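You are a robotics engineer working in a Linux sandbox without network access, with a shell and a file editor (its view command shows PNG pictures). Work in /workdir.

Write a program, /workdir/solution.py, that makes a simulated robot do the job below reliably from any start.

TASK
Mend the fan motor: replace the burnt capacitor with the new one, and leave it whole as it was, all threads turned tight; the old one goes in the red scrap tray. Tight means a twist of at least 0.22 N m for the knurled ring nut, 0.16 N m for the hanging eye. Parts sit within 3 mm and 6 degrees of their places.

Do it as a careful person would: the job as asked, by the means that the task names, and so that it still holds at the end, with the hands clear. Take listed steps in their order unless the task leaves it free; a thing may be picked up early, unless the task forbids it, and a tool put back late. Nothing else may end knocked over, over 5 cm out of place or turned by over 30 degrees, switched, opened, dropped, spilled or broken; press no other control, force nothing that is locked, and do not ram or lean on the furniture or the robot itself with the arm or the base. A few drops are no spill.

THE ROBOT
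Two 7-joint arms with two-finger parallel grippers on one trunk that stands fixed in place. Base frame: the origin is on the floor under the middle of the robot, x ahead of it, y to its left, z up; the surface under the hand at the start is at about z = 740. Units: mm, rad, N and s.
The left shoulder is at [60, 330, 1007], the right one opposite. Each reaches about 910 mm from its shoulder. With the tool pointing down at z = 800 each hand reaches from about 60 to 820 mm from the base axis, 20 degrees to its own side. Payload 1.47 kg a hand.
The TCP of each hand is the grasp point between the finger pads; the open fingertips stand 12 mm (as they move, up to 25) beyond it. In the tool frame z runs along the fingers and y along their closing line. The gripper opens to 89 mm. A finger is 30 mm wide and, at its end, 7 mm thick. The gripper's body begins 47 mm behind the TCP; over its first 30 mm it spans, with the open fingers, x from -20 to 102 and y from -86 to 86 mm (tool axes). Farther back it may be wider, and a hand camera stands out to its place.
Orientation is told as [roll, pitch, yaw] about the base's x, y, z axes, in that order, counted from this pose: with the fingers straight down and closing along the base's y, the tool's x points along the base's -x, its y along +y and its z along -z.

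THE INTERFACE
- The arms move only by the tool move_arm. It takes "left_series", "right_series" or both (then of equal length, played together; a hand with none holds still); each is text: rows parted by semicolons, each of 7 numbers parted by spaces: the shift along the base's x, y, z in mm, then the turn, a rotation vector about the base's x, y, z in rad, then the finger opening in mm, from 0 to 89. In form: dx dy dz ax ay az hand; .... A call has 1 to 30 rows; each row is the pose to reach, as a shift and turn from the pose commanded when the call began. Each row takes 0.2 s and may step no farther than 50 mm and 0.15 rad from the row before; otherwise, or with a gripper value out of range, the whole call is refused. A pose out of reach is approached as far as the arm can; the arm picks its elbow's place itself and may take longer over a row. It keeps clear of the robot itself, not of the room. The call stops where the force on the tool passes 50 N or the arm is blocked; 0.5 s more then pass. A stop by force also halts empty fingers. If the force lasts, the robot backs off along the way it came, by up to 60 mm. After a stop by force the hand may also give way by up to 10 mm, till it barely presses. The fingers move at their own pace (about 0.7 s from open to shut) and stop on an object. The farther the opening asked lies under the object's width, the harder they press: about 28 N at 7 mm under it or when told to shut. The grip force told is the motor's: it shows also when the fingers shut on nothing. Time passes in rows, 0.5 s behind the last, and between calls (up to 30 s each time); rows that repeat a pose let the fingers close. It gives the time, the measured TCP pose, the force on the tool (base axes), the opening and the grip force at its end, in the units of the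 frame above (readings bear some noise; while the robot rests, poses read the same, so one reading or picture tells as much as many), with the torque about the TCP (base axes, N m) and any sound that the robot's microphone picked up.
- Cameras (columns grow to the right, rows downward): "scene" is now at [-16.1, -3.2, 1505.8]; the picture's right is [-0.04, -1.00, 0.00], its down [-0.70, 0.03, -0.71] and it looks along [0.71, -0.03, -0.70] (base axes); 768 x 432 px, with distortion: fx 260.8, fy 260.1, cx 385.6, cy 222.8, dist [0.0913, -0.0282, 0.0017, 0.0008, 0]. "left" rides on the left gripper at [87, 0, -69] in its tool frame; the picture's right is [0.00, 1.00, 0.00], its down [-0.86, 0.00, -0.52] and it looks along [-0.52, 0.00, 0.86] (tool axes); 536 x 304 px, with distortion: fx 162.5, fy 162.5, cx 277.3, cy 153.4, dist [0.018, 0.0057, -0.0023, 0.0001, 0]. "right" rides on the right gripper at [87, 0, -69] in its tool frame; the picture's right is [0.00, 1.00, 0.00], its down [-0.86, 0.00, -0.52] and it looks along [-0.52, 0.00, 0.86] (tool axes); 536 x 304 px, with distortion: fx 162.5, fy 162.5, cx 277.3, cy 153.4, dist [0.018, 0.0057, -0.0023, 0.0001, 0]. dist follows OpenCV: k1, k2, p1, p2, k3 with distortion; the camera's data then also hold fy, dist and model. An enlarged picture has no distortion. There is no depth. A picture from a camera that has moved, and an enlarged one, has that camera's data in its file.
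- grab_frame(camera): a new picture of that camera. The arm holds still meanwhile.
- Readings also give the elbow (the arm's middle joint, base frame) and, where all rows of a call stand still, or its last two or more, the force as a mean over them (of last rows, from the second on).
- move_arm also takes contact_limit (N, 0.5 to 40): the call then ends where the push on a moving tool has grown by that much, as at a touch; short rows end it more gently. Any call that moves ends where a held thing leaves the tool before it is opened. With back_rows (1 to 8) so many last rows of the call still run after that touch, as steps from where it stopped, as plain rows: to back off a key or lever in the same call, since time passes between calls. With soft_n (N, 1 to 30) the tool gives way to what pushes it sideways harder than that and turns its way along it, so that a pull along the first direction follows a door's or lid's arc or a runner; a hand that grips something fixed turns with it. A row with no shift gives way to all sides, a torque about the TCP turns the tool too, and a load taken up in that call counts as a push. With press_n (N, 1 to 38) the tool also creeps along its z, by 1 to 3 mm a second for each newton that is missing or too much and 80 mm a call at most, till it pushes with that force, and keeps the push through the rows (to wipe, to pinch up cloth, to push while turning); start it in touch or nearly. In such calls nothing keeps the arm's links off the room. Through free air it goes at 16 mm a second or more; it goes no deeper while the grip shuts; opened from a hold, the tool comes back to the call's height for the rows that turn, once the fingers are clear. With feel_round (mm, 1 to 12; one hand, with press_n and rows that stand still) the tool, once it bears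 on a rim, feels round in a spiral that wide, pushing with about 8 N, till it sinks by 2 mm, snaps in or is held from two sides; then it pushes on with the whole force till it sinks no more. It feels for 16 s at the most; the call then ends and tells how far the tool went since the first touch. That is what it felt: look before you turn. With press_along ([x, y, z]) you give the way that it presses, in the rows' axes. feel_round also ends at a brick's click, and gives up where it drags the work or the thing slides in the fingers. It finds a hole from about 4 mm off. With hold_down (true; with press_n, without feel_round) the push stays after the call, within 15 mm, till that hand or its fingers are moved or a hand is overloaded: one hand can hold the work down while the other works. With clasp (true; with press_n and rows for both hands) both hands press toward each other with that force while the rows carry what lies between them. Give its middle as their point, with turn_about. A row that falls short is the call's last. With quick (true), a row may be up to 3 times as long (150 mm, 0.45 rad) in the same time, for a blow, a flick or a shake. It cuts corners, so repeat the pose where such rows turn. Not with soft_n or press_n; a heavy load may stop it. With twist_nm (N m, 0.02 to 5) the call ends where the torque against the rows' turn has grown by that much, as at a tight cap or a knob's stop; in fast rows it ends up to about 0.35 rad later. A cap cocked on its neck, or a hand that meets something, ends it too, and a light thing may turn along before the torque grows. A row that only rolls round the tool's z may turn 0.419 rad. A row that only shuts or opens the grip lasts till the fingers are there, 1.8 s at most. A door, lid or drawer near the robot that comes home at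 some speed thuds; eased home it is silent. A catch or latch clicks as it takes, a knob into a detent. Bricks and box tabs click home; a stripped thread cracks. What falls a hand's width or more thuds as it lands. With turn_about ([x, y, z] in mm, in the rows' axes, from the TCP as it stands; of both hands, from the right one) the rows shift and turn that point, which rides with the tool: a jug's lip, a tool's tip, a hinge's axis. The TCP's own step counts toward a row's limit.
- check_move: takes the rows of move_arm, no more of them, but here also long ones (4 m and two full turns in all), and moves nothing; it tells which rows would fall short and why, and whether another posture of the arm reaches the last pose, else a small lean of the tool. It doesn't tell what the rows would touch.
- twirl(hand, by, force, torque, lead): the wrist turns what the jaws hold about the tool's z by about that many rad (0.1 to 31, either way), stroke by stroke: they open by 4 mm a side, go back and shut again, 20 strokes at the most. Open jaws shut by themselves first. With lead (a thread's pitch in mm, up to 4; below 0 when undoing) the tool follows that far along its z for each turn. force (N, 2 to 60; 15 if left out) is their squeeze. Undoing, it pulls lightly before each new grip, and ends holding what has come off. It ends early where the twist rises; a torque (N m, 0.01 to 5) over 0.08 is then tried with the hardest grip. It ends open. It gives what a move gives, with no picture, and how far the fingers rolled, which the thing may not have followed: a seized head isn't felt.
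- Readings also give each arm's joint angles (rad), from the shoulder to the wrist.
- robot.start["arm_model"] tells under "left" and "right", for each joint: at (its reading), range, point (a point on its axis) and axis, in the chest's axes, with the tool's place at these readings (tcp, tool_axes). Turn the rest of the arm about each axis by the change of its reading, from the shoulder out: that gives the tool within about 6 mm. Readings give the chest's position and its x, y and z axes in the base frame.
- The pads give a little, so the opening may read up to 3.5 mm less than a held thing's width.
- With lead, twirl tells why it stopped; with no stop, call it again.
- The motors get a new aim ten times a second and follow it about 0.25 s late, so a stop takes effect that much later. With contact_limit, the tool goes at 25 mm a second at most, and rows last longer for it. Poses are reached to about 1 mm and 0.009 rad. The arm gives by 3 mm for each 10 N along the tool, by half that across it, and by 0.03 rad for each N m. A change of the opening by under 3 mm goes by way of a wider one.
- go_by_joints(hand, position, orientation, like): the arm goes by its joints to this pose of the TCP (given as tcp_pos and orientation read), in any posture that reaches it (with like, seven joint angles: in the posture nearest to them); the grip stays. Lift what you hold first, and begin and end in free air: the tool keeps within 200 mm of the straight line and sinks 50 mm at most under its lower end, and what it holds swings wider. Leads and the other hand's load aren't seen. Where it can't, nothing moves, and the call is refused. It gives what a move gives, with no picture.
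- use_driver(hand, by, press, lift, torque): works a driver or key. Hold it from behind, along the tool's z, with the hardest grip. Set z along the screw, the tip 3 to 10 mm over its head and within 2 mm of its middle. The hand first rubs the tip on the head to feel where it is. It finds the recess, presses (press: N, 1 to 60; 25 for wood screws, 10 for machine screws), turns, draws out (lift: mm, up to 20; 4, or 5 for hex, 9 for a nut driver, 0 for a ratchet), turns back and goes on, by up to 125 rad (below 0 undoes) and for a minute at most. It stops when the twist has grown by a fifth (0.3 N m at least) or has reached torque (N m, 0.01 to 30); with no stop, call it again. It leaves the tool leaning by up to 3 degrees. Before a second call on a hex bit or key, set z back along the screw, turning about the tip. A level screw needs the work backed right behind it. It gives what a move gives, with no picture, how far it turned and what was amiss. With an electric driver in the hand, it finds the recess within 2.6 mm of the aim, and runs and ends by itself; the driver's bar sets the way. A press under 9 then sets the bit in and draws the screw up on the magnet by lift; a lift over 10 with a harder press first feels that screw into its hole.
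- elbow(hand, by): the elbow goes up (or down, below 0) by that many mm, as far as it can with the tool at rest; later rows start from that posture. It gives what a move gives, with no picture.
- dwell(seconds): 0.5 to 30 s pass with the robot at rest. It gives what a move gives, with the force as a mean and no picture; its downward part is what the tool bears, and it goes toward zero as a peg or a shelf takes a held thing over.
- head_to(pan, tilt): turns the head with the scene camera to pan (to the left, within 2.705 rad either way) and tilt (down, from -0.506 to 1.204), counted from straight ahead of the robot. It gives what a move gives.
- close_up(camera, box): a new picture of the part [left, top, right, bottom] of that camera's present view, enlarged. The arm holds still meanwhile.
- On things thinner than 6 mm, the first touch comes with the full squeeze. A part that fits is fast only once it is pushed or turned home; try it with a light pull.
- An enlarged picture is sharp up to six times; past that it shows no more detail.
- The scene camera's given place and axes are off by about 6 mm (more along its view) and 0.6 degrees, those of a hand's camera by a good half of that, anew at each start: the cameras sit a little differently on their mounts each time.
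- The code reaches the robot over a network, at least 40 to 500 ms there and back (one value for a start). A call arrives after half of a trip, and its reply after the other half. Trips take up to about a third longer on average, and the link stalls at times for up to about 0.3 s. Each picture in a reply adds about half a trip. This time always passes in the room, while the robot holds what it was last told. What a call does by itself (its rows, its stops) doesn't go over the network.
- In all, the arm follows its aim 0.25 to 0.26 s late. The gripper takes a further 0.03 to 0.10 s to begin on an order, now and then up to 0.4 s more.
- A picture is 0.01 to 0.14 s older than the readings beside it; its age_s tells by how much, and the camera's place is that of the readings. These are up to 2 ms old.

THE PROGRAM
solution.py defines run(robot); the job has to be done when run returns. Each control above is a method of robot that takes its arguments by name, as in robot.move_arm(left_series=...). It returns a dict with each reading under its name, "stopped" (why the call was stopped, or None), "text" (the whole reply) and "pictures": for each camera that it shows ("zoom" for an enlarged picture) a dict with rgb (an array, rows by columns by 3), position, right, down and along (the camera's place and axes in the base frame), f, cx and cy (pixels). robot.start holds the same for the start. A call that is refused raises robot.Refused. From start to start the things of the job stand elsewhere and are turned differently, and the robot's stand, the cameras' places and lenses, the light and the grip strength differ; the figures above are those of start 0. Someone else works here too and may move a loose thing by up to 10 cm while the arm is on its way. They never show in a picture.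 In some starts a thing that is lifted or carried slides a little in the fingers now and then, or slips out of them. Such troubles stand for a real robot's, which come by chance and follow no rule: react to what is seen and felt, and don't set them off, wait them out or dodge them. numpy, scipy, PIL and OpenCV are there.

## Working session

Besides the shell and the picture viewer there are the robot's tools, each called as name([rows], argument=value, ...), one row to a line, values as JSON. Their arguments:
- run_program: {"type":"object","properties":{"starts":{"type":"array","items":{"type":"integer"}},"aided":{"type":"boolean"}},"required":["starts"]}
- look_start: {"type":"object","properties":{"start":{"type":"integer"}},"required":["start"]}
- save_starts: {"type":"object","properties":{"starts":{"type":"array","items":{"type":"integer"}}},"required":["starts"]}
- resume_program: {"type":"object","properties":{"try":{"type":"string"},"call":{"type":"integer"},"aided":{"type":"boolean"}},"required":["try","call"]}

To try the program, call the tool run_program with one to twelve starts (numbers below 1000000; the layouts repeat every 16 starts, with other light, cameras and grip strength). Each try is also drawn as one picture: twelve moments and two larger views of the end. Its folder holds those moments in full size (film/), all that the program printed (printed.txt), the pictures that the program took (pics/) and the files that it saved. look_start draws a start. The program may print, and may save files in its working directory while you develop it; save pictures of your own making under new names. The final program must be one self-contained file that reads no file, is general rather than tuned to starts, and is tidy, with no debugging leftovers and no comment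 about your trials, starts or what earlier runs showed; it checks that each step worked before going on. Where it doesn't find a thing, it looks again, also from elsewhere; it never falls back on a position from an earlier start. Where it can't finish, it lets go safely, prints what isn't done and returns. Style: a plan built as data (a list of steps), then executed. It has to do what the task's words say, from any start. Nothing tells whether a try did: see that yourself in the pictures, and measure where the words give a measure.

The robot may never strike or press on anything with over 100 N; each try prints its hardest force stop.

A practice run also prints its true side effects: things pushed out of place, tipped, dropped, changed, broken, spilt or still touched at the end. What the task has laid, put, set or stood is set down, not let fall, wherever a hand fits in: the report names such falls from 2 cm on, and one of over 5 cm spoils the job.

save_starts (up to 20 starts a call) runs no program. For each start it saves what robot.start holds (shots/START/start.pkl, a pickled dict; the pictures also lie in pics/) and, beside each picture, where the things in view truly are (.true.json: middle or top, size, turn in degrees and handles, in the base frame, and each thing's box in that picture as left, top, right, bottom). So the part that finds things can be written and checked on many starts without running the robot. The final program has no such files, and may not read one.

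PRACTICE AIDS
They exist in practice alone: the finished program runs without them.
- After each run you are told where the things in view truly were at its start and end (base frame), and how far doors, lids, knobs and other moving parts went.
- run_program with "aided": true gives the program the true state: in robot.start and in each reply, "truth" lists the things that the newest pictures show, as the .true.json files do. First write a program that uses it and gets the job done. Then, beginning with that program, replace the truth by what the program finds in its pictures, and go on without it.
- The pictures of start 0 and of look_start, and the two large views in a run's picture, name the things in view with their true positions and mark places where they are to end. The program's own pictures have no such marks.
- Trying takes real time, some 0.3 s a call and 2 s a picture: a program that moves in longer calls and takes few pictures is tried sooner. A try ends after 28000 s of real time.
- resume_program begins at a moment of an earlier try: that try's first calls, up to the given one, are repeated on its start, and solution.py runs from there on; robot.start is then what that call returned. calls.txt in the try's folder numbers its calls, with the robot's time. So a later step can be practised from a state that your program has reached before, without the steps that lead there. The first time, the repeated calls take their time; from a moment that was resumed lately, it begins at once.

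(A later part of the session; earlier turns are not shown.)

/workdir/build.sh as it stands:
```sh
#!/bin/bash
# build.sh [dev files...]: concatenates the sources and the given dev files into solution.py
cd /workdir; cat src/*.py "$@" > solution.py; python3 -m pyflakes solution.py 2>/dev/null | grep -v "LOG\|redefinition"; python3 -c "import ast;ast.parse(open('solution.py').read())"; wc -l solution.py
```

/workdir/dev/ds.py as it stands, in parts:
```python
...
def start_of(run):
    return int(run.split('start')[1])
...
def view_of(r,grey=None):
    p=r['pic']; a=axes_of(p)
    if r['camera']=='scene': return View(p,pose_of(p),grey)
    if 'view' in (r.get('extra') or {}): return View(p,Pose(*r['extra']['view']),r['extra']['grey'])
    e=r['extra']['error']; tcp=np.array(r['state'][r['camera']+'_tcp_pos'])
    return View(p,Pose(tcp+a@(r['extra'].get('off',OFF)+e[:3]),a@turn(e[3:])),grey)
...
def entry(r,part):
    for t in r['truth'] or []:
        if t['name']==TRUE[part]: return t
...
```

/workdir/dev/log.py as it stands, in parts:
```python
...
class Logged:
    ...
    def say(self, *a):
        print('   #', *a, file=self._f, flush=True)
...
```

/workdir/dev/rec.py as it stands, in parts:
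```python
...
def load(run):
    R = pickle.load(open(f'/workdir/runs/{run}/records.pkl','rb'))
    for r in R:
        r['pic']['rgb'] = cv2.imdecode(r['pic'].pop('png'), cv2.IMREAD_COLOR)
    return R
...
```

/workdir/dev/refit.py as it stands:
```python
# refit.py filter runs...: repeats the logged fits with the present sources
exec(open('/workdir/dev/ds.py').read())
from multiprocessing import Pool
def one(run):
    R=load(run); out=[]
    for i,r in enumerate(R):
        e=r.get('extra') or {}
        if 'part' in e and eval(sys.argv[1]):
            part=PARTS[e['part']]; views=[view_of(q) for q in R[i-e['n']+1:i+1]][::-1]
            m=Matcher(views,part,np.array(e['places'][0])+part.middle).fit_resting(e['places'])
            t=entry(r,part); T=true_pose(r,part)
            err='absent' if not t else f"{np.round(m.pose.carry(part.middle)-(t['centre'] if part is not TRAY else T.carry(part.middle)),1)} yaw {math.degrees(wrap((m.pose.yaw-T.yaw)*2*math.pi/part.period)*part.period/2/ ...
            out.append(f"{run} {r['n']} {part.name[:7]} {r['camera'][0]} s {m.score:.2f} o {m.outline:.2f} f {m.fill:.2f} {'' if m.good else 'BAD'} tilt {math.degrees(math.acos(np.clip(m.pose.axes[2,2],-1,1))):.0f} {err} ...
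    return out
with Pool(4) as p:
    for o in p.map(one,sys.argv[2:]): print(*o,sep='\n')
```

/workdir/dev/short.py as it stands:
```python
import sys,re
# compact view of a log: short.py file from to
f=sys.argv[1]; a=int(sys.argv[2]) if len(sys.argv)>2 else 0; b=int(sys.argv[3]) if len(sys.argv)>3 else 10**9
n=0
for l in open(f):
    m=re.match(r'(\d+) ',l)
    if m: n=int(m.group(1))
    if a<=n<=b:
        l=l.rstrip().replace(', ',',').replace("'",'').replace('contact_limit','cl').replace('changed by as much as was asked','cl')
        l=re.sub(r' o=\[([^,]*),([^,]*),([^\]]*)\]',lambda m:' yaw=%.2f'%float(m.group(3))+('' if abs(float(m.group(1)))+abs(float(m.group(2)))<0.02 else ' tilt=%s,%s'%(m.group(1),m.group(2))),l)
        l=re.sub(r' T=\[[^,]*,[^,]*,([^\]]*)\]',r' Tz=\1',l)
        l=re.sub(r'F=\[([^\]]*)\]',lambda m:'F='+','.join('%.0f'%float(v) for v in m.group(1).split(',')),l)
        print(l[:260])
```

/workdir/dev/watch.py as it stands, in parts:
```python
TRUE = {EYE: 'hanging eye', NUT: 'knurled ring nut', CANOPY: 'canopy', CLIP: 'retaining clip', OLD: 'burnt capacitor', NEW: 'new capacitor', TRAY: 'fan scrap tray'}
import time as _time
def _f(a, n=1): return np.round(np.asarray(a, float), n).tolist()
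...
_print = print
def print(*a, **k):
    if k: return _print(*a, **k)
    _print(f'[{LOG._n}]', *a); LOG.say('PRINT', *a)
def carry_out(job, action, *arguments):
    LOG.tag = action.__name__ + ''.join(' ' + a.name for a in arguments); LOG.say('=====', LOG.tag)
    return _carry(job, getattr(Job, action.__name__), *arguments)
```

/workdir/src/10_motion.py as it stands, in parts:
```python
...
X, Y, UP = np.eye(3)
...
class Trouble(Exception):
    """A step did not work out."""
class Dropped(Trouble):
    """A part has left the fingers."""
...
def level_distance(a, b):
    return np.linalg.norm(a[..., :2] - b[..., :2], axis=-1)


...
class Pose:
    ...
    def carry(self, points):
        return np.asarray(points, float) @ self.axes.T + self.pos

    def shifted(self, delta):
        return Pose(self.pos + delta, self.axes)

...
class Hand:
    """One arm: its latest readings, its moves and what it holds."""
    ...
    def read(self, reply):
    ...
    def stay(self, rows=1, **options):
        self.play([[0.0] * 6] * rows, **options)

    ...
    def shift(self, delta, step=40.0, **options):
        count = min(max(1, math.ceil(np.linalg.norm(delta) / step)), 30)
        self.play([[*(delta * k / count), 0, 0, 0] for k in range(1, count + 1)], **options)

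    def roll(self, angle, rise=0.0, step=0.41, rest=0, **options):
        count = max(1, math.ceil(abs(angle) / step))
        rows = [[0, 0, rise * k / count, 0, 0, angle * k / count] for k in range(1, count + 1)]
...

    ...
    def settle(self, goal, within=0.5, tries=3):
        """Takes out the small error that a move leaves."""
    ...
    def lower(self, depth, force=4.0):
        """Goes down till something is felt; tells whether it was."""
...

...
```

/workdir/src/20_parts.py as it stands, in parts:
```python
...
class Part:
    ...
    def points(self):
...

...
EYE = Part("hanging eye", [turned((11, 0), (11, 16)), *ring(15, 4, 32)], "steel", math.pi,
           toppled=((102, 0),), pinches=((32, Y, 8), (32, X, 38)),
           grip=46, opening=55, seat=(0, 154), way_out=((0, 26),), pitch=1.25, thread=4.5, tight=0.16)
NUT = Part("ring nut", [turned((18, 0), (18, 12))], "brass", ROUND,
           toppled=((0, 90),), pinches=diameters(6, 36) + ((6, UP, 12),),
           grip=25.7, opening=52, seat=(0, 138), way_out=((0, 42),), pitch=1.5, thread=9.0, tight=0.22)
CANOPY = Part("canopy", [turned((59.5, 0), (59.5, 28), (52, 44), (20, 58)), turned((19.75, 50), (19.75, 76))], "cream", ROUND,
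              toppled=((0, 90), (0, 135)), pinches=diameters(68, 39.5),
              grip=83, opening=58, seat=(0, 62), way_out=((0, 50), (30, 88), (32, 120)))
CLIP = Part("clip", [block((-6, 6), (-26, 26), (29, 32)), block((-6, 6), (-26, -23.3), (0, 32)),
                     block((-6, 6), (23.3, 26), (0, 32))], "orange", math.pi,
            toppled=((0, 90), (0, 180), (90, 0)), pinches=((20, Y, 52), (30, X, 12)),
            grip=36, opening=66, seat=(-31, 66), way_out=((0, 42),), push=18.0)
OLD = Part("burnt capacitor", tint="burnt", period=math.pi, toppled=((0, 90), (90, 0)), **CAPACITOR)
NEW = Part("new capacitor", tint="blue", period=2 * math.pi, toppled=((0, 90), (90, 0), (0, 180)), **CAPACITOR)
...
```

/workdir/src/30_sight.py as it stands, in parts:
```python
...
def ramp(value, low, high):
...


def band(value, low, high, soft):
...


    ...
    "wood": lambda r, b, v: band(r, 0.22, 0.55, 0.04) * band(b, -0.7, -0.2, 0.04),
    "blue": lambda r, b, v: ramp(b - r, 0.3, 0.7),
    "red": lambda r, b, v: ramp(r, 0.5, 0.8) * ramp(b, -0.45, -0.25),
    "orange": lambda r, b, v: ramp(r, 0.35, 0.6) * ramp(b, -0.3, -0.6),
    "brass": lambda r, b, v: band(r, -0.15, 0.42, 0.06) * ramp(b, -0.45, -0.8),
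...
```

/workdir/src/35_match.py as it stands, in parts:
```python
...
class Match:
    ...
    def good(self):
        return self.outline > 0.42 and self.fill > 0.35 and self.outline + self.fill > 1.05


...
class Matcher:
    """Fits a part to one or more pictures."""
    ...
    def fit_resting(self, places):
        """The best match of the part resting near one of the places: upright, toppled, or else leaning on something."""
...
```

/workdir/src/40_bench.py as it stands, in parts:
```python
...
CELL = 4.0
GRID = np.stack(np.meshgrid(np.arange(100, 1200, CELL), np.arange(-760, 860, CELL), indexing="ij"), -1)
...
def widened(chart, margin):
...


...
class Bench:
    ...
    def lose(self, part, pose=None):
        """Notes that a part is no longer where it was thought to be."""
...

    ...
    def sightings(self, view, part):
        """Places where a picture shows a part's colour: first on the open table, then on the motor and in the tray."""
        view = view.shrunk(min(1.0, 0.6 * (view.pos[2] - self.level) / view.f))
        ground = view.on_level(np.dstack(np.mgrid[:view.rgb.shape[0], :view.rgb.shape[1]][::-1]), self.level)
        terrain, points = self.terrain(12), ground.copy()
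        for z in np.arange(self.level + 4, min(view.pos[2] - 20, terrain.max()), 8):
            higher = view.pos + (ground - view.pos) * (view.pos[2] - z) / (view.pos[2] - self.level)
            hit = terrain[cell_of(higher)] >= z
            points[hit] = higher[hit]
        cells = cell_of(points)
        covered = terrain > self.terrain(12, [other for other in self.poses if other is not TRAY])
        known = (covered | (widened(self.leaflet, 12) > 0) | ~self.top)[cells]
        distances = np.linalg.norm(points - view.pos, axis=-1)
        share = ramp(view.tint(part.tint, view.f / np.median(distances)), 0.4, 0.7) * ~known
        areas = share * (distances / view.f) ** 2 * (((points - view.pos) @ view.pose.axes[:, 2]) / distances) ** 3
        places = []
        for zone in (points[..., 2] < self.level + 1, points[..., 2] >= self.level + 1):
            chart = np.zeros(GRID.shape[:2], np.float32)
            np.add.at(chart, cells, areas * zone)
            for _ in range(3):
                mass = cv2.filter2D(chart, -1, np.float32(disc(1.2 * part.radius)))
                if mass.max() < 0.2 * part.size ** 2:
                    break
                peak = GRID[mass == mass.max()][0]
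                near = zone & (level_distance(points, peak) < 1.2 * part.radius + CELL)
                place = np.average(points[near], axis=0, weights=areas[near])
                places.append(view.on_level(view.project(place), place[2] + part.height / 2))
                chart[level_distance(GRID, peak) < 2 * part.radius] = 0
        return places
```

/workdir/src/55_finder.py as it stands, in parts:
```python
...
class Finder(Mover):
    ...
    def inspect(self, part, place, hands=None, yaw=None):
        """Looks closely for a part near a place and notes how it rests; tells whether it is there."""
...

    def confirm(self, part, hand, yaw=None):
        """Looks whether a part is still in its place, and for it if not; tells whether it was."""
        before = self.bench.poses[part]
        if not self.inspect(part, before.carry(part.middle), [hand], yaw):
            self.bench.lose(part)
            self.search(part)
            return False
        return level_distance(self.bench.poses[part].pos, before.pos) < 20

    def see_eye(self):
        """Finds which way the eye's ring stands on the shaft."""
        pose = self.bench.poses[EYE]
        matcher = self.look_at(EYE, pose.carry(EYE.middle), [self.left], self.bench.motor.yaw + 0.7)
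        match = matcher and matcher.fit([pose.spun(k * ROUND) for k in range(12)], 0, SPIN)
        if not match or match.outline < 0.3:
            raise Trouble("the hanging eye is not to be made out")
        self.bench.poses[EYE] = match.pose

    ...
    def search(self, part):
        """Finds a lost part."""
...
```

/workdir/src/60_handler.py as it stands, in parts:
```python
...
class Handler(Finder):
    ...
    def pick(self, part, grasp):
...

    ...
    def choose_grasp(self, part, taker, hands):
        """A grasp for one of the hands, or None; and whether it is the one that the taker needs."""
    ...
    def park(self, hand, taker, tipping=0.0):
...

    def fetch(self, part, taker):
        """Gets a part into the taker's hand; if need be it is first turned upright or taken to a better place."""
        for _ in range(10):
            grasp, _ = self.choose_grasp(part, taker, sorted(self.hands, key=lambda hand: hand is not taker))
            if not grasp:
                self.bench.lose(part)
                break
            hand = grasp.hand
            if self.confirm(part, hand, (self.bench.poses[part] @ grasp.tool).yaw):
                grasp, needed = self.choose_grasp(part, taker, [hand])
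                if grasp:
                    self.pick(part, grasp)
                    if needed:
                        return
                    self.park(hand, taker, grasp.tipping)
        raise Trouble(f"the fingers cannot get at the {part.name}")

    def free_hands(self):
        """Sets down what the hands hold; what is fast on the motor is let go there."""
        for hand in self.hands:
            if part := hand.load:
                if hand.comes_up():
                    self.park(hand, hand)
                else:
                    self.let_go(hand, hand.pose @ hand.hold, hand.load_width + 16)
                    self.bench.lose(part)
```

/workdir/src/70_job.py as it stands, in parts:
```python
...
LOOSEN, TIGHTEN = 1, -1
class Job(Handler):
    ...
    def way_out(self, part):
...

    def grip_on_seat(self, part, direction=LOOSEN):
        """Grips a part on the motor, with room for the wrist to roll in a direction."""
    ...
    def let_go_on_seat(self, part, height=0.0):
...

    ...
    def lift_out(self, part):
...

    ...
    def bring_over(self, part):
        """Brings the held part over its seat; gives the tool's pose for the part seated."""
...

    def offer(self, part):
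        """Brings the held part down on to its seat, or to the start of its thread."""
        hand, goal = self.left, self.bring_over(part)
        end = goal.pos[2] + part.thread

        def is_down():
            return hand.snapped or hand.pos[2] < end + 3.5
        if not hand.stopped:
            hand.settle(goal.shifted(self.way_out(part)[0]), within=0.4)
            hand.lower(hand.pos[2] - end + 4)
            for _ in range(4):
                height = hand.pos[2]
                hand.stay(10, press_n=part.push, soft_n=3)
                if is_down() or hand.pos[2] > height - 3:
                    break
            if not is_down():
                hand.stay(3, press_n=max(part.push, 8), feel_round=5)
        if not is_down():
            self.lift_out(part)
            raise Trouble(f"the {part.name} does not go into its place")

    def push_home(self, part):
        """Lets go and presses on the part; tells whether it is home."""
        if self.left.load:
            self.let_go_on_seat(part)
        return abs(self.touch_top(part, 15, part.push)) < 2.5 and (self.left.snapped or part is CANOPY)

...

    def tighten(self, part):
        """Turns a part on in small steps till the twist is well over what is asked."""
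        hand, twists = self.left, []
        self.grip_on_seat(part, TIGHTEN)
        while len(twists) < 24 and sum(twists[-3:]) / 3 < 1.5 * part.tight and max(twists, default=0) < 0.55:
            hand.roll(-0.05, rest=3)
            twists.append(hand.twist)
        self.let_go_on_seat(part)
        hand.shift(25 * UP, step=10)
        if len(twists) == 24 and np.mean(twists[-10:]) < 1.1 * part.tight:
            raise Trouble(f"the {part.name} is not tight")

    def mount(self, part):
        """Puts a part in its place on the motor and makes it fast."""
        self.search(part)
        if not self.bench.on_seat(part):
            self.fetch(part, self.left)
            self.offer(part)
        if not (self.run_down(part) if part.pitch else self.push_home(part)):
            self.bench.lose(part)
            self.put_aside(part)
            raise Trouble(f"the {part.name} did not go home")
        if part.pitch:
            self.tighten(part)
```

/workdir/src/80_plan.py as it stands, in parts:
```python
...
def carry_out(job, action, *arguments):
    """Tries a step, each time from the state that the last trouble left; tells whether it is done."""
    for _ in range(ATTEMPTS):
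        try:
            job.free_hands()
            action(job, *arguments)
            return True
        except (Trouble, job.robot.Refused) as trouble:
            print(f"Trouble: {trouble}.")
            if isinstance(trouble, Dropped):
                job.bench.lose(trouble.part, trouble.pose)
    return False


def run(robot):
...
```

```bash
cd /workdir; python3 dev/short.py runs/022_start45/log.txt 288 325 | cut -c1-200 | grep -v close_up | awk 'NR<14 || /#/'; grep -h "SET canopy" runs/022_start45/log.txt; python3 dev/short.py runs/022_start44/log.txt 471 476 | cut -c1-160; grep -h '^   #' runs/022_start44/log.txt | sed -n '/mount clip/,/mount canopy/p' | cut -c1-200; grep -h '^   #' runs/022_start39/log.txt | sed -n '/put_aside ring/,/put_aside canopy/p' | cut -c1-200
```

```text
288 t=491.2 l [2: 0 0 20 0 0 0 8] p=[619.2,98.4,871.7] yaw=-0.01 F=1,-1,0 Tz=0.04 op=7.0 j7=-2.27
   # TOP clip -1.5 snapped True
   # ===== mount canopy
289 t=492.2 l [2: 0 0 81.6 0 0 0 89] p=[619.0,98.9,953.5] yaw=-0.01 F=-0,0,-0 Tz=0.01 op=88.6 j7=-2.33
290 t=496.8 l [20: -31.9 171 -30.8 0.0146 0.0087 2.79 89] p=[587.5,271.4,921.2] yaw=2.79 F=1,0,0 Tz=0.01 op=88.6 j7=-0.03
291 t=500.1 l [14: -22.7 118 -20 0.0094 0.001 1.95 89] p=[564.7,388.1,901.8] yaw=-1.54 F=0,-0,1 Tz=-0.01 op=88.6 j7=1.58
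293 t=503.2 l [12: 29.5 -29.3 -0.613 -0.0047 -0.0032 -1.6 89] p=[593.6,358.9,901.4] yaw=3.13 F=-1,-0,1 Tz=0.02 op=88.6 j7=0.15
   # FIT canopy 2 views [563.5,359.8,740.3] tilt 0 levels [740.0] score 1.57 o 0.80 f 0.98 GOOD ERR [-1.5,-1.2,0.3] yaw 4 true tilt 0 at [565.0,361.0,778.0] cpu 3.4
   # PICK canopy left tool [0.0,0.0,83.0] lean 0.00 width 39.5 tipping 0.00
295 t=507.9 l [2: -30.1 0.892 -43.6 -0 -0.004 0.0024 58] p=[563.9,361.9,857.7] yaw=3.14 F=-0,-0,0 Tz=0.03 op=58.2 j7=0.15
296 t=508.6 l [1: -0.339 -1.69 0.0517 -0.0016 0.0024 -0.0005 58] p=[563.6,359.6,857.2] yaw=3.13 F=0,1,1 Tz=0.01 op=58.2 j7=0.16
297 t=510.5 l [7: -0.123 0.192 -33.9 -0.002 0.002 0.0014 58]{cl: 8} p=[564.2,359.0,836.8] yaw=3.14 F=-0,0,2 Tz=-0.02 op=58.2 j7=0.19 STOP row 7 cl; the c
298 t=511.7 l [3: -0.724 0.792 21 0.011 0.0039 -0.0006 58] p=[563.8,359.9,858.2] yaw=3.14 F=0,0,0 Tz=-0.04 op=58.2 j7=0.17
   # PRINT Trouble: the fingers met something at the canopy.
   # FIT canopy 2 views [594.0,316.5,740.3] tilt 0 levels [740.0] score 1.49 o 0.75 f 0.98 GOOD ERR [-2.0,-1.5,0.3] yaw 3 true tilt 0 at [596.0,318.0,778.0] cpu 3.4
   # FIT canopy 2 views [594.1,318.3,740.3] tilt 0 levels [740.0] score 1.49 o 0.74 f 0.98 GOOD ERR [-1.9,0.3,0.3] yaw 7 true tilt 0 at [596.0,318.0,778.0] cpu 3.2
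   # FIT canopy 2 views [594.4,318.5,740.3] tilt 0 levels [740.0] score 1.47 o 0.73 f 0.98 GOOD ERR [-1.6,0.5,0.3] yaw -5 true tilt 0 at [596.0,318.0,778.0] cpu 3.0
   # PICK canopy left tool [0.0,0.0,83.0] lean 0.00 width 39.5 tipping 0.00
   # OFFERED canopy [0.2,0.1,-0.1]
   # SET canopy [564.0, 360.0, 740.3] yaw 0.52
471 t=921.9 l [1: -32 0.284 0.941 -0.0005 0.0021 -0 0] p=[666.8,150.3,974.6] yaw=-1.57 F=0,0,-1 Tz=0.0 op=8.3 j7=1.78
472 t=923.0 l [2: -54.7 0.772 -48.5 0.0006 0.0077 -0 0] p=[611.9,150.7,926.6] yaw=-1.57 F=-1,-0,-1 Tz=0.01 op=8.3 j7=1.81
473 t=924.5 l [4: -95.8 1.23 -115 -0.002 0.003 -0.0001 0] p=[515.5,151.7,808.3] yaw=-1.57 F=-0,1,-2 Tz=0.01 op=8.3 j7=1.87
474 t=927.2 l [14: -0 -0 -34.1 0 0 0 0]{cl: 4.0} p=[517.0,151.9,791.3] yaw=-1.57 F=0,-1,0 Tz=0.02 op=8.3 j7=1.86 STOP row 10 cl; the
475 t=928.3 l [1: 0 0 0 0 0 0 20] p=[516.9,151.9,791.2] yaw=-1.57 F=-0,0,0 Tz=-0.01 op=19.5 j7=1.86
476 t=929.7 l [3: 0 0 45 0 0 0 20] p=[516.4,153.1,836.6] yaw=-1.57 F=-0,2,0 Tz=-0.03 op=19.5 j7=1.88
   # ===== mount clip
   # FIT clip 2 views [500.5, 57.4, 740.2] tilt 0 levels [740.0] score 0.94 o 0.85 f 0.38 GOOD ERR [-0.5, 0.4, 0.2] yaw -0 true tilt 0 at [501.0, 57.0, 756.0] cpu 4.4
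   # PICK clip left tool [0.0, 0.0, 36.0] lean 0.00 width 52 tipping 0.00
   # PRINT Trouble: the clip slipped out of the fingers.
   # FIT clip 2 views [573.9, 139.4, 828.2] tilt 90 levels [740.0, 753.0, 802.0] score -0.78 o 0.06 f 0.25 BAD ERR [67.9, 78.7, 82.2] yaw 79 true tilt 90 at [497.0, 74.0, 746.0] cpu 8.6
   # SIGHT clip [[489.0, 76.0, 756.0]] ilt 90 at [497.0, 74.0, 746.0]
   # FIT clip 2 views [508.8, 62.5, 746.2] tilt 90 levels [740.0] score 1.91 o 0.84 f 0.68 GOOD ERR [0.6, -0.1, 0.2] yaw -0 true tilt 90 at [497.0, 74.0, 746.0] cpu 5.0
   # FIT clip 2 views [508.7, 62.2, 746.2] tilt 90 levels [740.0] score 1.67 o 0.79 f 0.61 GOOD ERR [0.5, -0.4, 0.2] yaw -0 true tilt 90 at [497.0, 74.0, 746.0] cpu 5.0
   # PICK clip left tool [-21.1, -0.0, 15.7] lean 0.20 width 52 tipping 0.00
   # SET clip [504.3, 71.4, 746.4] yaw -1.84
   # FIT clip 2 views [504.8, 71.4, 746.2] tilt 90 levels [740.0] score 2.33 o 0.91 f 0.74 GOOD ERR [-0.5, 1.0, 0.2] yaw 1 true tilt 90 at [501.0, 55.0, 746.0] cpu 4.9
   # PICK clip left tool [-22.8, 0.0, 26.2] lean 0.57 width 52 tipping 1.57
   # SET clip [500.0, 40.0, 740.2] yaw 0.78
   # FIT clip 2 views [499.8, 41.1, 740.2] tilt 0 levels [740.0] score 0.89 o 0.82 f 0.40 GOOD ERR [-0.2, 0.1, 0.2] yaw -0 true tilt 0 at [500.0, 41.0, 756.0] cpu 5.1
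   # PICK clip left tool [0.0, 0.0, 36.0] lean 0.00 width 52 tipping 0.00
   # OFFERED clip [0.2, -0.6, -0.3]
   # TOP clip -1.8 snapped True
   # ===== mount canopy
   # ===== put_aside ring nut
   # SET ring nut [644.0, 392.0, 740.2] yaw -2.58
   # PRINT Trouble: the ring nut slipped out of the fingers.
   # TOP ring nut 8.8 snapped False
   # SET ring nut [644.0, 392.0, 740.2] yaw 1.07
   # FIT ring nut 2 views [644.7, 391.9, 740.2] tilt 0 levels [740.0] score 1.84 o 0.70 f 0.86 GOOD ERR [0.7, -0.1, 0.2] yaw -6 true tilt 0 at [644.0, 392.0, 746.0] cpu 2.0
   # ===== put_aside canopy
```

```bash
cd /workdir; grep -h -o "STOP row 3 it.*" runs/022_start39/log.txt | head -2; grep -rh "feel_round" runs/01[0-9]_*/log.txt | grep -o "STOP.*" | cut -c1-70 | sort | uniq -c; python3 - <<'EOF'
p='src/30_sight.py'; s=open(p).read()
s=s.replace('''"blue": lambda r, b, v: ramp(b - r, 0.3, 0.7),''','''"blue": lambda r, b, v: ramp(b - r, 0.2, 0.5),''')
s=s.replace('''"orange": lambda r, b, v: ramp(r, 0.35, 0.6) * ramp(b, -0.3, -0.6),''',
'''"orange": lambda r, b, v: ramp(r + 0.25 * ramp(v, 0.1, 0.4), 0.42, 0.62) * band(-b / np.maximum(r, 0.01), 0.3, 1.9, 0.08),''')
open(p,'w').write(s)

p='src/40_bench.py'; s=open(p).read()
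old=s[s.index("                peak = GRID[mass == mass.max()][0]"):s.index("                places.append(view.on_level")]
new='''                peak = GRID[mass == mass.max()][0]
                near = zone & (level_distance(GRID[cells], peak) < 1.2 * part.radius + 2 * CELL)
                place = np.average(points[near], axis=0, weights=areas[near])
'''
s=s.replace(old,new)
s=s.replace("known = (covered | (widened(self.leaflet, 12) > 0) | ~self.top)[cells]","known = (covered | (widened(self.leaflet, 12) > 0) | ~self.top)[cells] | (level_distance(GRID[cells], points) > CELL)")
open(p,'w').write(s)

p='src/55_finder.py'; s=open(p).read()
old=s[s.index("    def confirm(self"):s.index("    def see_eye")]
new='''    def confirm(self, part, hand, yaw=None):
        """Looks whether a part is still in its place, and for it if not."""
        if not self.inspect(part, self.bench.poses[part].carry(part.middle), [hand], yaw):
            self.bench.lose(part)
            self.search(part)

'''
s=s.replace(old,new)
open(p,'w').write(s)

p='src/60_handler.py'; s=open(p).read()
old=s[s.index("        for _ in range(10):\n            grasp, _"):s.index("    def free_hands")]
new='''        hands = sorted(self.hands, key=lambda hand: hand is not taker)
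        for _ in range(8):
            grasp, _ = self.choose_grasp(part, taker, hands)
            if not grasp:
                self.bench.lose(part)
                break
            self.confirm(part, grasp.hand, (self.bench.poses[part] @ grasp.tool).yaw)
            grasp, needed = self.choose_grasp(part, taker, hands)
            if grasp and self.working in (self.left, grasp.hand):
                self.pick(part, grasp)
                if needed:
                    return
                self.park(grasp.hand, taker, grasp.tipping)
        raise Trouble(f"the fingers cannot get at the {part.name}")

'''
s=s.replace(old,new)
open(p,'w').write(s)

p='src/70_job.py'; s=open(p).read()
old=s[s.index("    def offer(self"):s.index("    def push_home")]
new='''    def sink_in(self, part, goal):
        """Lowers the held part on to its seat, or to the start of its thread; tells whether it got there."""
        hand, end = self.left, goal.pos[2] + part.thread

        def is_down():
            return hand.snapped or hand.pos[2] < end + 3.5
        hand.settle(goal.shifted(self.way_out(part)[0]), within=0.4)
        hand.lower(hand.pos[2] - end + 4)
        for _ in range(4):
            height = hand.pos[2]
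            hand.stay(10, press_n=part.push, soft_n=3)
            if is_down():
                return True
            if hand.pos[2] > height - 3:
                break
        hand.stay(3, press_n=max(part.push, 8), feel_round=5)
        return is_down() or "held from two sides" in (hand.stopped or "")

    def offer(self, part):
        goal = self.bring_over(part)
        if self.left.stopped or not self.sink_in(part, goal):
            self.lift_out(part)
            raise Trouble(f"the {part.name} does not go into its place")

'''
s=s.replace(old,new)
old=s[s.index("    def tighten(self"):s.index("    def mount(self")]
new='''    def tighten(self, part):
        """Turns a part on in small steps till the twist has twice been well over what is asked, or once far over it."""
        hand, twists = self.left, [0.0, 0.0]
        self.grip_on_seat(part, TIGHTEN)
        for _ in range(24):
            hand.roll(-0.05, rest=3)
            twists = sorted([*twists, hand.twist])[-2:]
            if twists[0] > part.tight + 0.08 or twists[1] > part.tight + 0.2:
                break
        self.let_go_on_seat(part)
        hand.shift(25 * UP, step=10)
        if np.mean(twists) < part.tight + 0.04:
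            raise Trouble(f"the {part.name} is not tight")

'''
s=s.replace(old,new)
open(p,'w').write(s)
EOF
cat > dev/negs.py <<'EOF'
# negs.py runs...: fits of parts to views that do not show them
exec(open('/workdir/dev/ds.py').read())
from multiprocessing import Pool
def one(run):
    R=load(run); out=[]; rng=np.random.default_rng(start_of(run)); seen=set()
    for i,r in enumerate(R):
        e=r.get('extra') or {}
        if 'part' in e and e['part'] not in seen and rng.random()<0.55:
            seen.add(e['part']); views=[view_of(q) for q in R[i-e['n']+1:i+1]][::-1]; what=e['part']; places=e['places']
        elif r['tag']=='see_socket' and R[i-1]['tag']=='see_socket':
            views=[view_of(q) for q in R[i-1:i+1]]; c=np.array(entry(r,OLD)['centre']) if entry(r,OLD) else None
            if c is None: continue
            what='motor'; places=[[c[0]+rng.uniform(-20,50),c[1]+rng.uniform(-40,40),z] for z in (802.,)]
        else: continue
        for part in rng.choice([p for p in (EYE,NUT,CANOPY,CLIP,OLD,NEW) if p.name!=what and not (what=='motor' and p in (CLIP,OLD))],1 if what!='motor' else 2,replace=False):
            m=Matcher(views,part,np.array(places[0])+part.middle).fit_resting(places)
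            out.append((part.name,what,round(m.outline,2),round(m.fill,2),round(m.score,2),len(views),run[4:]))
    return out
with Pool(2) as p: out=sum(p.map(one,sys.argv[1:]),[])
for o in sorted(out):
    if o[2]+o[3]>0.7: print(*o)
print(len(out))
EOF
export OMP_NUM_THREADS=1; time python3 dev/negs.py 022_start{33,37,38,39,40,42,44,45,47} 019_start{2,3,9,14}
```

```text
STOP row 3 it sank and bears again, or is held from t ['the left tool went since the first touch: [-0.2, 3.7, -6.3]', 'heard: snap']
STOP row 3 it sank and bears again, or is held from t ['the left tool went since the first touch: [-0.2, 0.0, -0.1]']
burnt capacitor ring nut 0.32 0.56 0.19 2 start37
burnt capacitor ring nut 0.34 0.6 0.33 2 start39
burnt capacitor ring nut 0.36 0.46 -0.06 2 start40
burnt capacitor ring nut 0.4 0.55 0.29 2 start2
canopy motor 0.18 0.74 0.68 2 start42
canopy motor 0.21 0.67 0.45 2 start14
canopy motor 0.26 0.63 0.34 2 start40
canopy motor 0.26 0.66 0.54 2 start45
canopy motor 0.27 0.63 0.34 2 start44
clip new capacitor 0.77 0.03 0.49 1 start14
clip scrap tray 0.54 0.26 0.18 1 start40
hanging eye motor 0.2 0.53 -0.11 2 start2
hanging eye motor 0.28 0.46 -0.17 2 start38
hanging eye motor 0.29 0.53 -0.02 2 start3
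hanging eye motor 0.3 0.47 -0.13 2 start14
hanging eye motor 0.32 0.55 0.04 2 start47
hanging eye new capacitor 0.26 0.46 -0.1 2 start2
87
real	3m23.055s
user	6m5.006s
sys	0m2.477s
```

```bash
cd /workdir; grep -c feel_round runs/022_*/log.txt runs/019_*/log.txt | grep -v ":0" | tr '\n' ' '; n=$(grep "feel_round" runs/022_start39/log.txt | head -1 | cut -d' ' -f1); python3 dev/short.py runs/022_start39/log.txt $((n-14)) $((n+3)) | cut -c1-190 | grep -v close_up; sed -i 's/return self.outline > 0.42 and self.fill > 0.35 and/return self.outline > 0.38 and self.fill > 0.3 and/' src/35_match.py; export OMP_NUM_THREADS=1; sed -i 's/Pool(4)/Pool(2)/' dev/refit.py; python3 dev/refit.py "e['part'] in ('clip','new capacitor') and r['n']<300" 022_start{36,38,43,44,45} | cut -c10-
```

```text
runs/022_start37/log.txt:1 runs/022_start39/log.txt:2 runs/022_start44/log.txt:2 runs/019_start2/log.txt:1 runs/019_start9/log.txt:1    # FIT clip 2 views [484.1,-8.7,740.2] tilt 0 levels [740.0] score 1.57 o 0.91 f 0.61 GOOD ERR [0.1,0.3,0.2] yaw 0 true tilt 0 at [484.0,-9.0,756.0] cpu 4.0
   # PICK clip left tool [0.0,0.0,36.0] lean 0.00 width 52 tipping 0.00
303 t=668.0 l [1: -3.52 -3.14 -26.6 0.0015 -0.0026 -0.0024 66] p=[484.5,-8.2,812.5] yaw=-2.62 F=-1,-0,1 Tz=-0.02 op=65.9 j7=1.58
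304 t=671.2 l [8: -0.42 -0.54 -36.3 0.0006 0.005 -0.0013 66]{cl: 8} p=[483.8,-9.0,775.9] yaw=-2.61 F=-0,0,1 Tz=0.05 op=65.9 j7=1.62
305 t=673.3 l [1: 0 0 0 0 0 0 0] p=[483.8,-9.0,775.9] yaw=-2.61 F=-0,0,0 Tz=0.0 op=52.1 j7=1.62
306 t=674.8 l [3: 0 0 22 0 0 0 0] p=[484.4,-8.8,798.2] yaw=-2.61 F=0,-0,-0 Tz=0.0 op=52.1 j7=1.59
307 t=679.7 l [20: 63.6 157 117 -0.0029 -0.0045 -2.75 0] p=[547.0,147.7,915.6] yaw=0.92 F=-1,0,1 Tz=0.03 op=52.1 j7=-1.30
308 t=681.9 l [6: 20 47 35.1 0.0019 -0.0043 -0.82 0] p=[566.9,194.7,950.0] yaw=0.10 F=1,0,0 Tz=-0.02 op=52.1 j7=-2.17
309 t=683.2 l [2: 2.25 5.19 -60.1 0.0032 -0.0028 -0.0945 0] p=[569.9,199.5,889.1] yaw=0.01 F=0,1,-1 Tz=-0.01 op=52.1 j7=-2.23
310 t=684.6 l [2: -0.754 0.385 -5.2 -0.002 0.002 -0.0006 0]{cl: 8} p=[569.0,199.2,884.7] yaw=0.01 F=0,-0,0 Tz=0.0 op=52.1 j7=-2.23
311 t=685.8 l [1: 0.117 0.548 -0.64 -0 0.0016 -0.002 0] p=[569.2,200.5,883.9] yaw=0.01 F=0,0,0 Tz=0.0 op=52.1 j7=-2.23
312 t=686.9 l [1: -0.0429 -0.492 0.0001 -0 0.0016 -0.002 0] p=[569.4,200.4,883.9] yaw=0.00 F=0,1,0 Tz=-0.01 op=52.1 j7=-2.23
313 t=688.0 l [1: -0.203 -0.412 0.0001 -0.0016 -0.0024 0.0036 0] p=[569.2,200.1,884.2] yaw=0.00 F=0,0,0 Tz=-0.01 op=52.1 j7=-2.23
314 t=692.2 l [19: -0 -0 -46.3 0 0 0 0]{cl: 4.0} p=[569.1,198.6,849.8] yaw=0.00 F=0,0,1 Tz=-0.01 op=52.1 j7=-2.21 STOP row 16 cl; the
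315 t=695.1 l [10: 0 0 0 0 0 0 0]{press_n: 18.0,soft_n: 3} p=[569.9,196.2,848.1] yaw=0.00 tilt=0.044,-0.01 F=-0,-0,17 Tz=0.01 op=52.1 j7=-2.18
316 t=699.9 l [3: 0 0 0 0 0 0 0]{press_n: 18.0,feel_round: 5} p=[569.5,200.2,841.9] yaw=0.00 F=1,1,0 Tz=0.02 op=52.1 j7=-2.21 STOP row 3 it sank and bears again,or is held from t [the left t
   # OFFERED clip [0.4,0.1,0.0]
317 t=701.2 l [1: 0 0 0 0 0 0 66] p=[569.5,200.2,841.9] yaw=0.00 F=1,0,0 Tz=-0.02 op=66.1 j7=-2.21
318 t=702.7 l [3: -0.726 -0.356 36.3 0.007 0.005 -0 66] p=[568.6,199.8,878.4] yaw=0.00 F=0,0,-1 Tz=0.01 op=66.1 j7=-2.23
319 t=704.3 l [1: 0 0 0 0 0 0 8] p=[568.8,199.6,877.9] yaw=0.00 F=1,-0,-0 Tz=-0.01 op=8.3 j7=-2.23
36 34 new cap l s 1.91 o 0.47 f 0.84  tilt 0 [-0.7  0.4  0. ] yaw -0 truetilt 0
36 215 new cap l s -0.80 o 0.46 f 0.03 BAD tilt 180 [-44.8 -46.8   0. ] yaw -163 truetilt 0
36 219 new cap l s -0.86 o 0.45 f 0.03 BAD tilt 180 [-44.  -47.4   0. ] yaw -160 truetilt 0
36 225 new cap l s 2.08 o 0.59 f 0.89  tilt 0 [-0.2  0.3  0. ] yaw 1 truetilt 0
36 229 new cap l s 2.02 o 0.60 f 0.87  tilt 0 [-0.2 -0.1  0. ] yaw 1 truetilt 0
36 258 clip l s 2.04 o 0.85 f 0.87  tilt 0 [-0.5  0.4  0. ] yaw 0 truetilt 0
36 262 clip l s 1.98 o 0.83 f 0.86  tilt 0 [-0.2  0.2  0. ] yaw 1 truetilt 0
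36 270 clip l s 1.80 o 0.75 f 0.83  tilt 0 [-0.   0.5  0. ] yaw 1 truetilt 0
36 274 clip l s 1.99 o 0.83 f 0.87  tilt 0 [-0.2  0.2  0. ] yaw 1 truetilt 0
36 278 clip l s 1.87 o 0.80 f 0.84  tilt 0 [-0.2  0.3  0. ] yaw 0 truetilt 0
36 286 clip l s 1.87 o 0.77 f 0.83  tilt 0 [-0.4  0.4  0. ] yaw 1 truetilt 0
36 291 clip l s 1.96 o 0.82 f 0.86  tilt 0 [-0.3  0.2  0. ] yaw 0 truetilt 0
36 295 clip l s 1.98 o 0.82 f 0.87  tilt 0 [-0.4  0.1  0. ] yaw 0 truetilt 0
38 33 new cap l s 2.57 o 0.57 f 0.95  tilt 0 [-0.2 -0.8  0.2] yaw -1 truetilt 0
38 210 new cap l s 1.22 o 0.55 f 0.66  tilt 0 [-0.2  0.1  0.2] yaw -1 truetilt 0
38 223 new cap l s 2.65 o 0.66 f 0.96  tilt 0 [-0.5  0.4  0.2] yaw 0 truetilt 0
38 250 clip l s 2.10 o 0.86 f 0.88  tilt 0 [0.4 0.  0.2] yaw -0 truetilt 0
38 254 clip l s 2.08 o 0.86 f 0.88  tilt 0 [0.7 0.5 0.2] yaw -0 truetilt 0
38 262 clip l s 1.96 o 0.80 f 0.85  tilt 0 [0.4 0.5 0.2] yaw -0 truetilt 0
38 266 clip l s 1.98 o 0.80 f 0.87  tilt 0 [0.7 0.3 0.2] yaw -0 truetilt 0
38 271 clip l s 2.05 o 0.84 f 0.87  tilt 0 [ 0.4 -0.   0.2] yaw -0 truetilt 0
38 275 clip l s 2.01 o 0.83 f 0.87  tilt 0 [0.5 0.  0.2] yaw -0 truetilt 0
38 283 clip l s 2.11 o 0.85 f 0.86  tilt 0 [0.4 0.2 0.2] yaw -0 truetilt 0
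38 287 clip l s 2.04 o 0.82 f 0.87  tilt 0 [0.7 0.5 0.2] yaw -0 truetilt 0
38 292 clip l s 2.00 o 0.83 f 0.87  tilt 0 [-0.2  0.6  0.2] yaw 0 truetilt 0
38 296 clip l s 2.07 o 0.85 f 0.88  tilt 0 [0.3 0.2 0.2] yaw -0 truetilt 0
43 36 new cap l s 2.72 o 0.70 f 0.94  tilt 0 [-0.8 -0.3  0.3] yaw 0 truetilt 0
43 238 new cap l s 2.82 o 0.73 f 0.96  tilt 0 [-0.4  0.6  0.3] yaw 0 truetilt 0
43 263 clip l s 1.81 o 0.75 f 0.87  tilt 0 [0.2 0.5 0.3] yaw -1 truetilt 0
43 267 clip l s 1.79 o 0.74 f 0.87  tilt 0 [0.2 0.7 0.3] yaw -1 truetilt 0
43 273 clip l s 1.83 o 0.75 f 0.87  tilt 0 [0.3 0.1 0.3] yaw -1 truetilt 0
43 277 clip l s 1.78 o 0.74 f 0.86  tilt 0 [0.4 0.1 0.3] yaw -0 truetilt 0
43 281 clip l s 1.87 o 0.78 f 0.87  tilt 0 [0.3 0.4 0.3] yaw -1 truetilt 0
43 287 clip l s 1.75 o 0.73 f 0.86  tilt 0 [0.3 0.  0.3] yaw -1 truetilt 0
43 291 clip l s 1.72 o 0.71 f 0.86  tilt 0 [0.1 0.6 0.3] yaw 0 truetilt 0
43 295 clip l s 1.80 o 0.75 f 0.87  tilt 0 [0.2 0.4 0.3] yaw -1 truetilt 0
44 34 new cap l s 2.82 o 0.71 f 0.95  tilt 0 [0.1 0.1 0.2] yaw 1 truetilt 0
44 225 new cap r s 2.23 o 0.66 f 0.96  tilt 0 [ 1.2 -2.3  0.2] yaw 1 truetilt 0
44 239 new cap l s 2.37 o 0.71 f 0.91  tilt 0 [1.3 1.1 0.2] yaw -0 truetilt 0
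44 266 clip l s 2.02 o 0.84 f 0.87  tilt 0 [-0.5  0.3  0.2] yaw 0 truetilt 0
44 278 clip l s -0.78 o 0.06 f 0.25 BAD tilt 90 [67.9 78.7 82.2] yaw 79 truetilt 90
44 284 clip l s 2.15 o 0.83 f 0.81  tilt 90 [ 0.6 -0.1  0.2] yaw -0 truetilt 90
44 288 clip l s 1.97 o 0.79 f 0.84  tilt 90 [ 0.5 -0.4  0.2] yaw -0 truetilt 90
45 35 new cap l s 2.55 o 0.54 f 0.95  tilt 0 [-1.2  0.6  0.3] yaw 1 truetilt 0
45 39 new cap l s 2.62 o 0.63 f 0.96  tilt 0 [ 0.5 -0.1  0.3] yaw -0 truetilt 0
45 243 new cap l s 2.75 o 0.74 f 0.97  tilt 0 [-0.1  0.3  0.3] yaw -0 truetilt 0
45 268 clip l s 2.03 o 0.87 f 0.85  tilt 0 [-0.  -1.   0.3] yaw -0 truetilt 0
```

```bash
cd /workdir; python3 - <<'EOF'
p='src/70_job.py'; s=open(p).read()
s=s.replace('''        hand.settle(goal.shifted(self.way_out(part)[0]), within=0.4)
        hand.lower(hand.pos[2] - end + 4)
''','''        hand.settle(goal.shifted(self.way_out(part)[0]), within=0.8)
        if not hand.lower(hand.pos[2] - end - 12):
            hand.settle(goal.shifted((part.thread + 12) * UP), within=0.4)
            hand.lower(16)
''')
open(p,'w').write(s)
p='src/80_plan.py'; s=open(p).read()
s=s.replace('''        except (Trouble, job.robot.Refused) as trouble:
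''','''        except Exception as trouble:  # whatever it is, the hands have to get the chance to let go safely
''')
open(p,'w').write(s)
p='dev/watch.py'; s=open(p).read()
s=s.replace("    _print(f'[{LOG._n}]', *a); LOG.say('PRINT', *a)","""    _print(f'[{LOG._n}]', *a); LOG.say('PRINT', *a)
    e = _sys.exc_info()[1]
    if e and not isinstance(e, Trouble): LOG.say('CRASH', traceback.format_exc()); _print('CRASH')""").replace("import time as _time","import time as _time, sys as _sys")
open(p,'w').write(s)
EOF
cat > dev/inject.py <<'EOF'

# dev only: lets carried parts fall now and then, to exercise the recoveries
import os as _os, re as _re
_seed = int(abs(sum(sum(v) for k, v in [(0, [0])])))
_state = dict(rng=None, count={})
_play = Hand.play
def _dropping_play(self, rows, **options):
    if _state['rng'] is None:
        _state['rng'] = np.random.default_rng(int(abs(sum(self.robot.start['left_tcp_pos']) * 10 + self.robot.start['pictures']['scene']['f'] * 100)))
    rng, part = _state['rng'], self.load
    length = np.linalg.norm(rows[-1][:2])
    if part and not options and length > 40 and _state['count'].get(part.name, 0) < 1 and rng.random() < DROP_RATE * min(length, 200) / 200 and part.name in DROP_PARTS:
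        _state['count'][part.name] = _state['count'].get(part.name, 0) + 1
        k = rng.integers(len(rows))
        rows = rows[:k + 3]
        text = "; ".join(" ".join(f"{v:.4f}" for v in [*row, min(self.load_width + 24, 89) if i >= k else self.grip]) for i, row in enumerate(rows))
        LOG.say('INJECT', part.name, 'at', np.round((self.pose @ self.hold).pos + rows[k][:3]))
        self.read(self.robot.move_arm(**{self.side + "_series": text}))
        return _play(self, [[0.0] * 6] * 3) if False else _dropped(self)
    return _play(self, rows, **options)
def _dropped(self):
    part, self.load = self.load, None
    raise Dropped(part, self.pose @ self.hold)
Hand.play = _dropping_play
DROP_RATE = 0.6
DROP_PARTS = ('hanging eye', 'ring nut', 'clip', 'burnt capacitor', 'new capacitor', 'canopy')
EOF
./build.sh dev/watch.py dev/inject.py dev/log.py
```

```text
1641 solution.py
```

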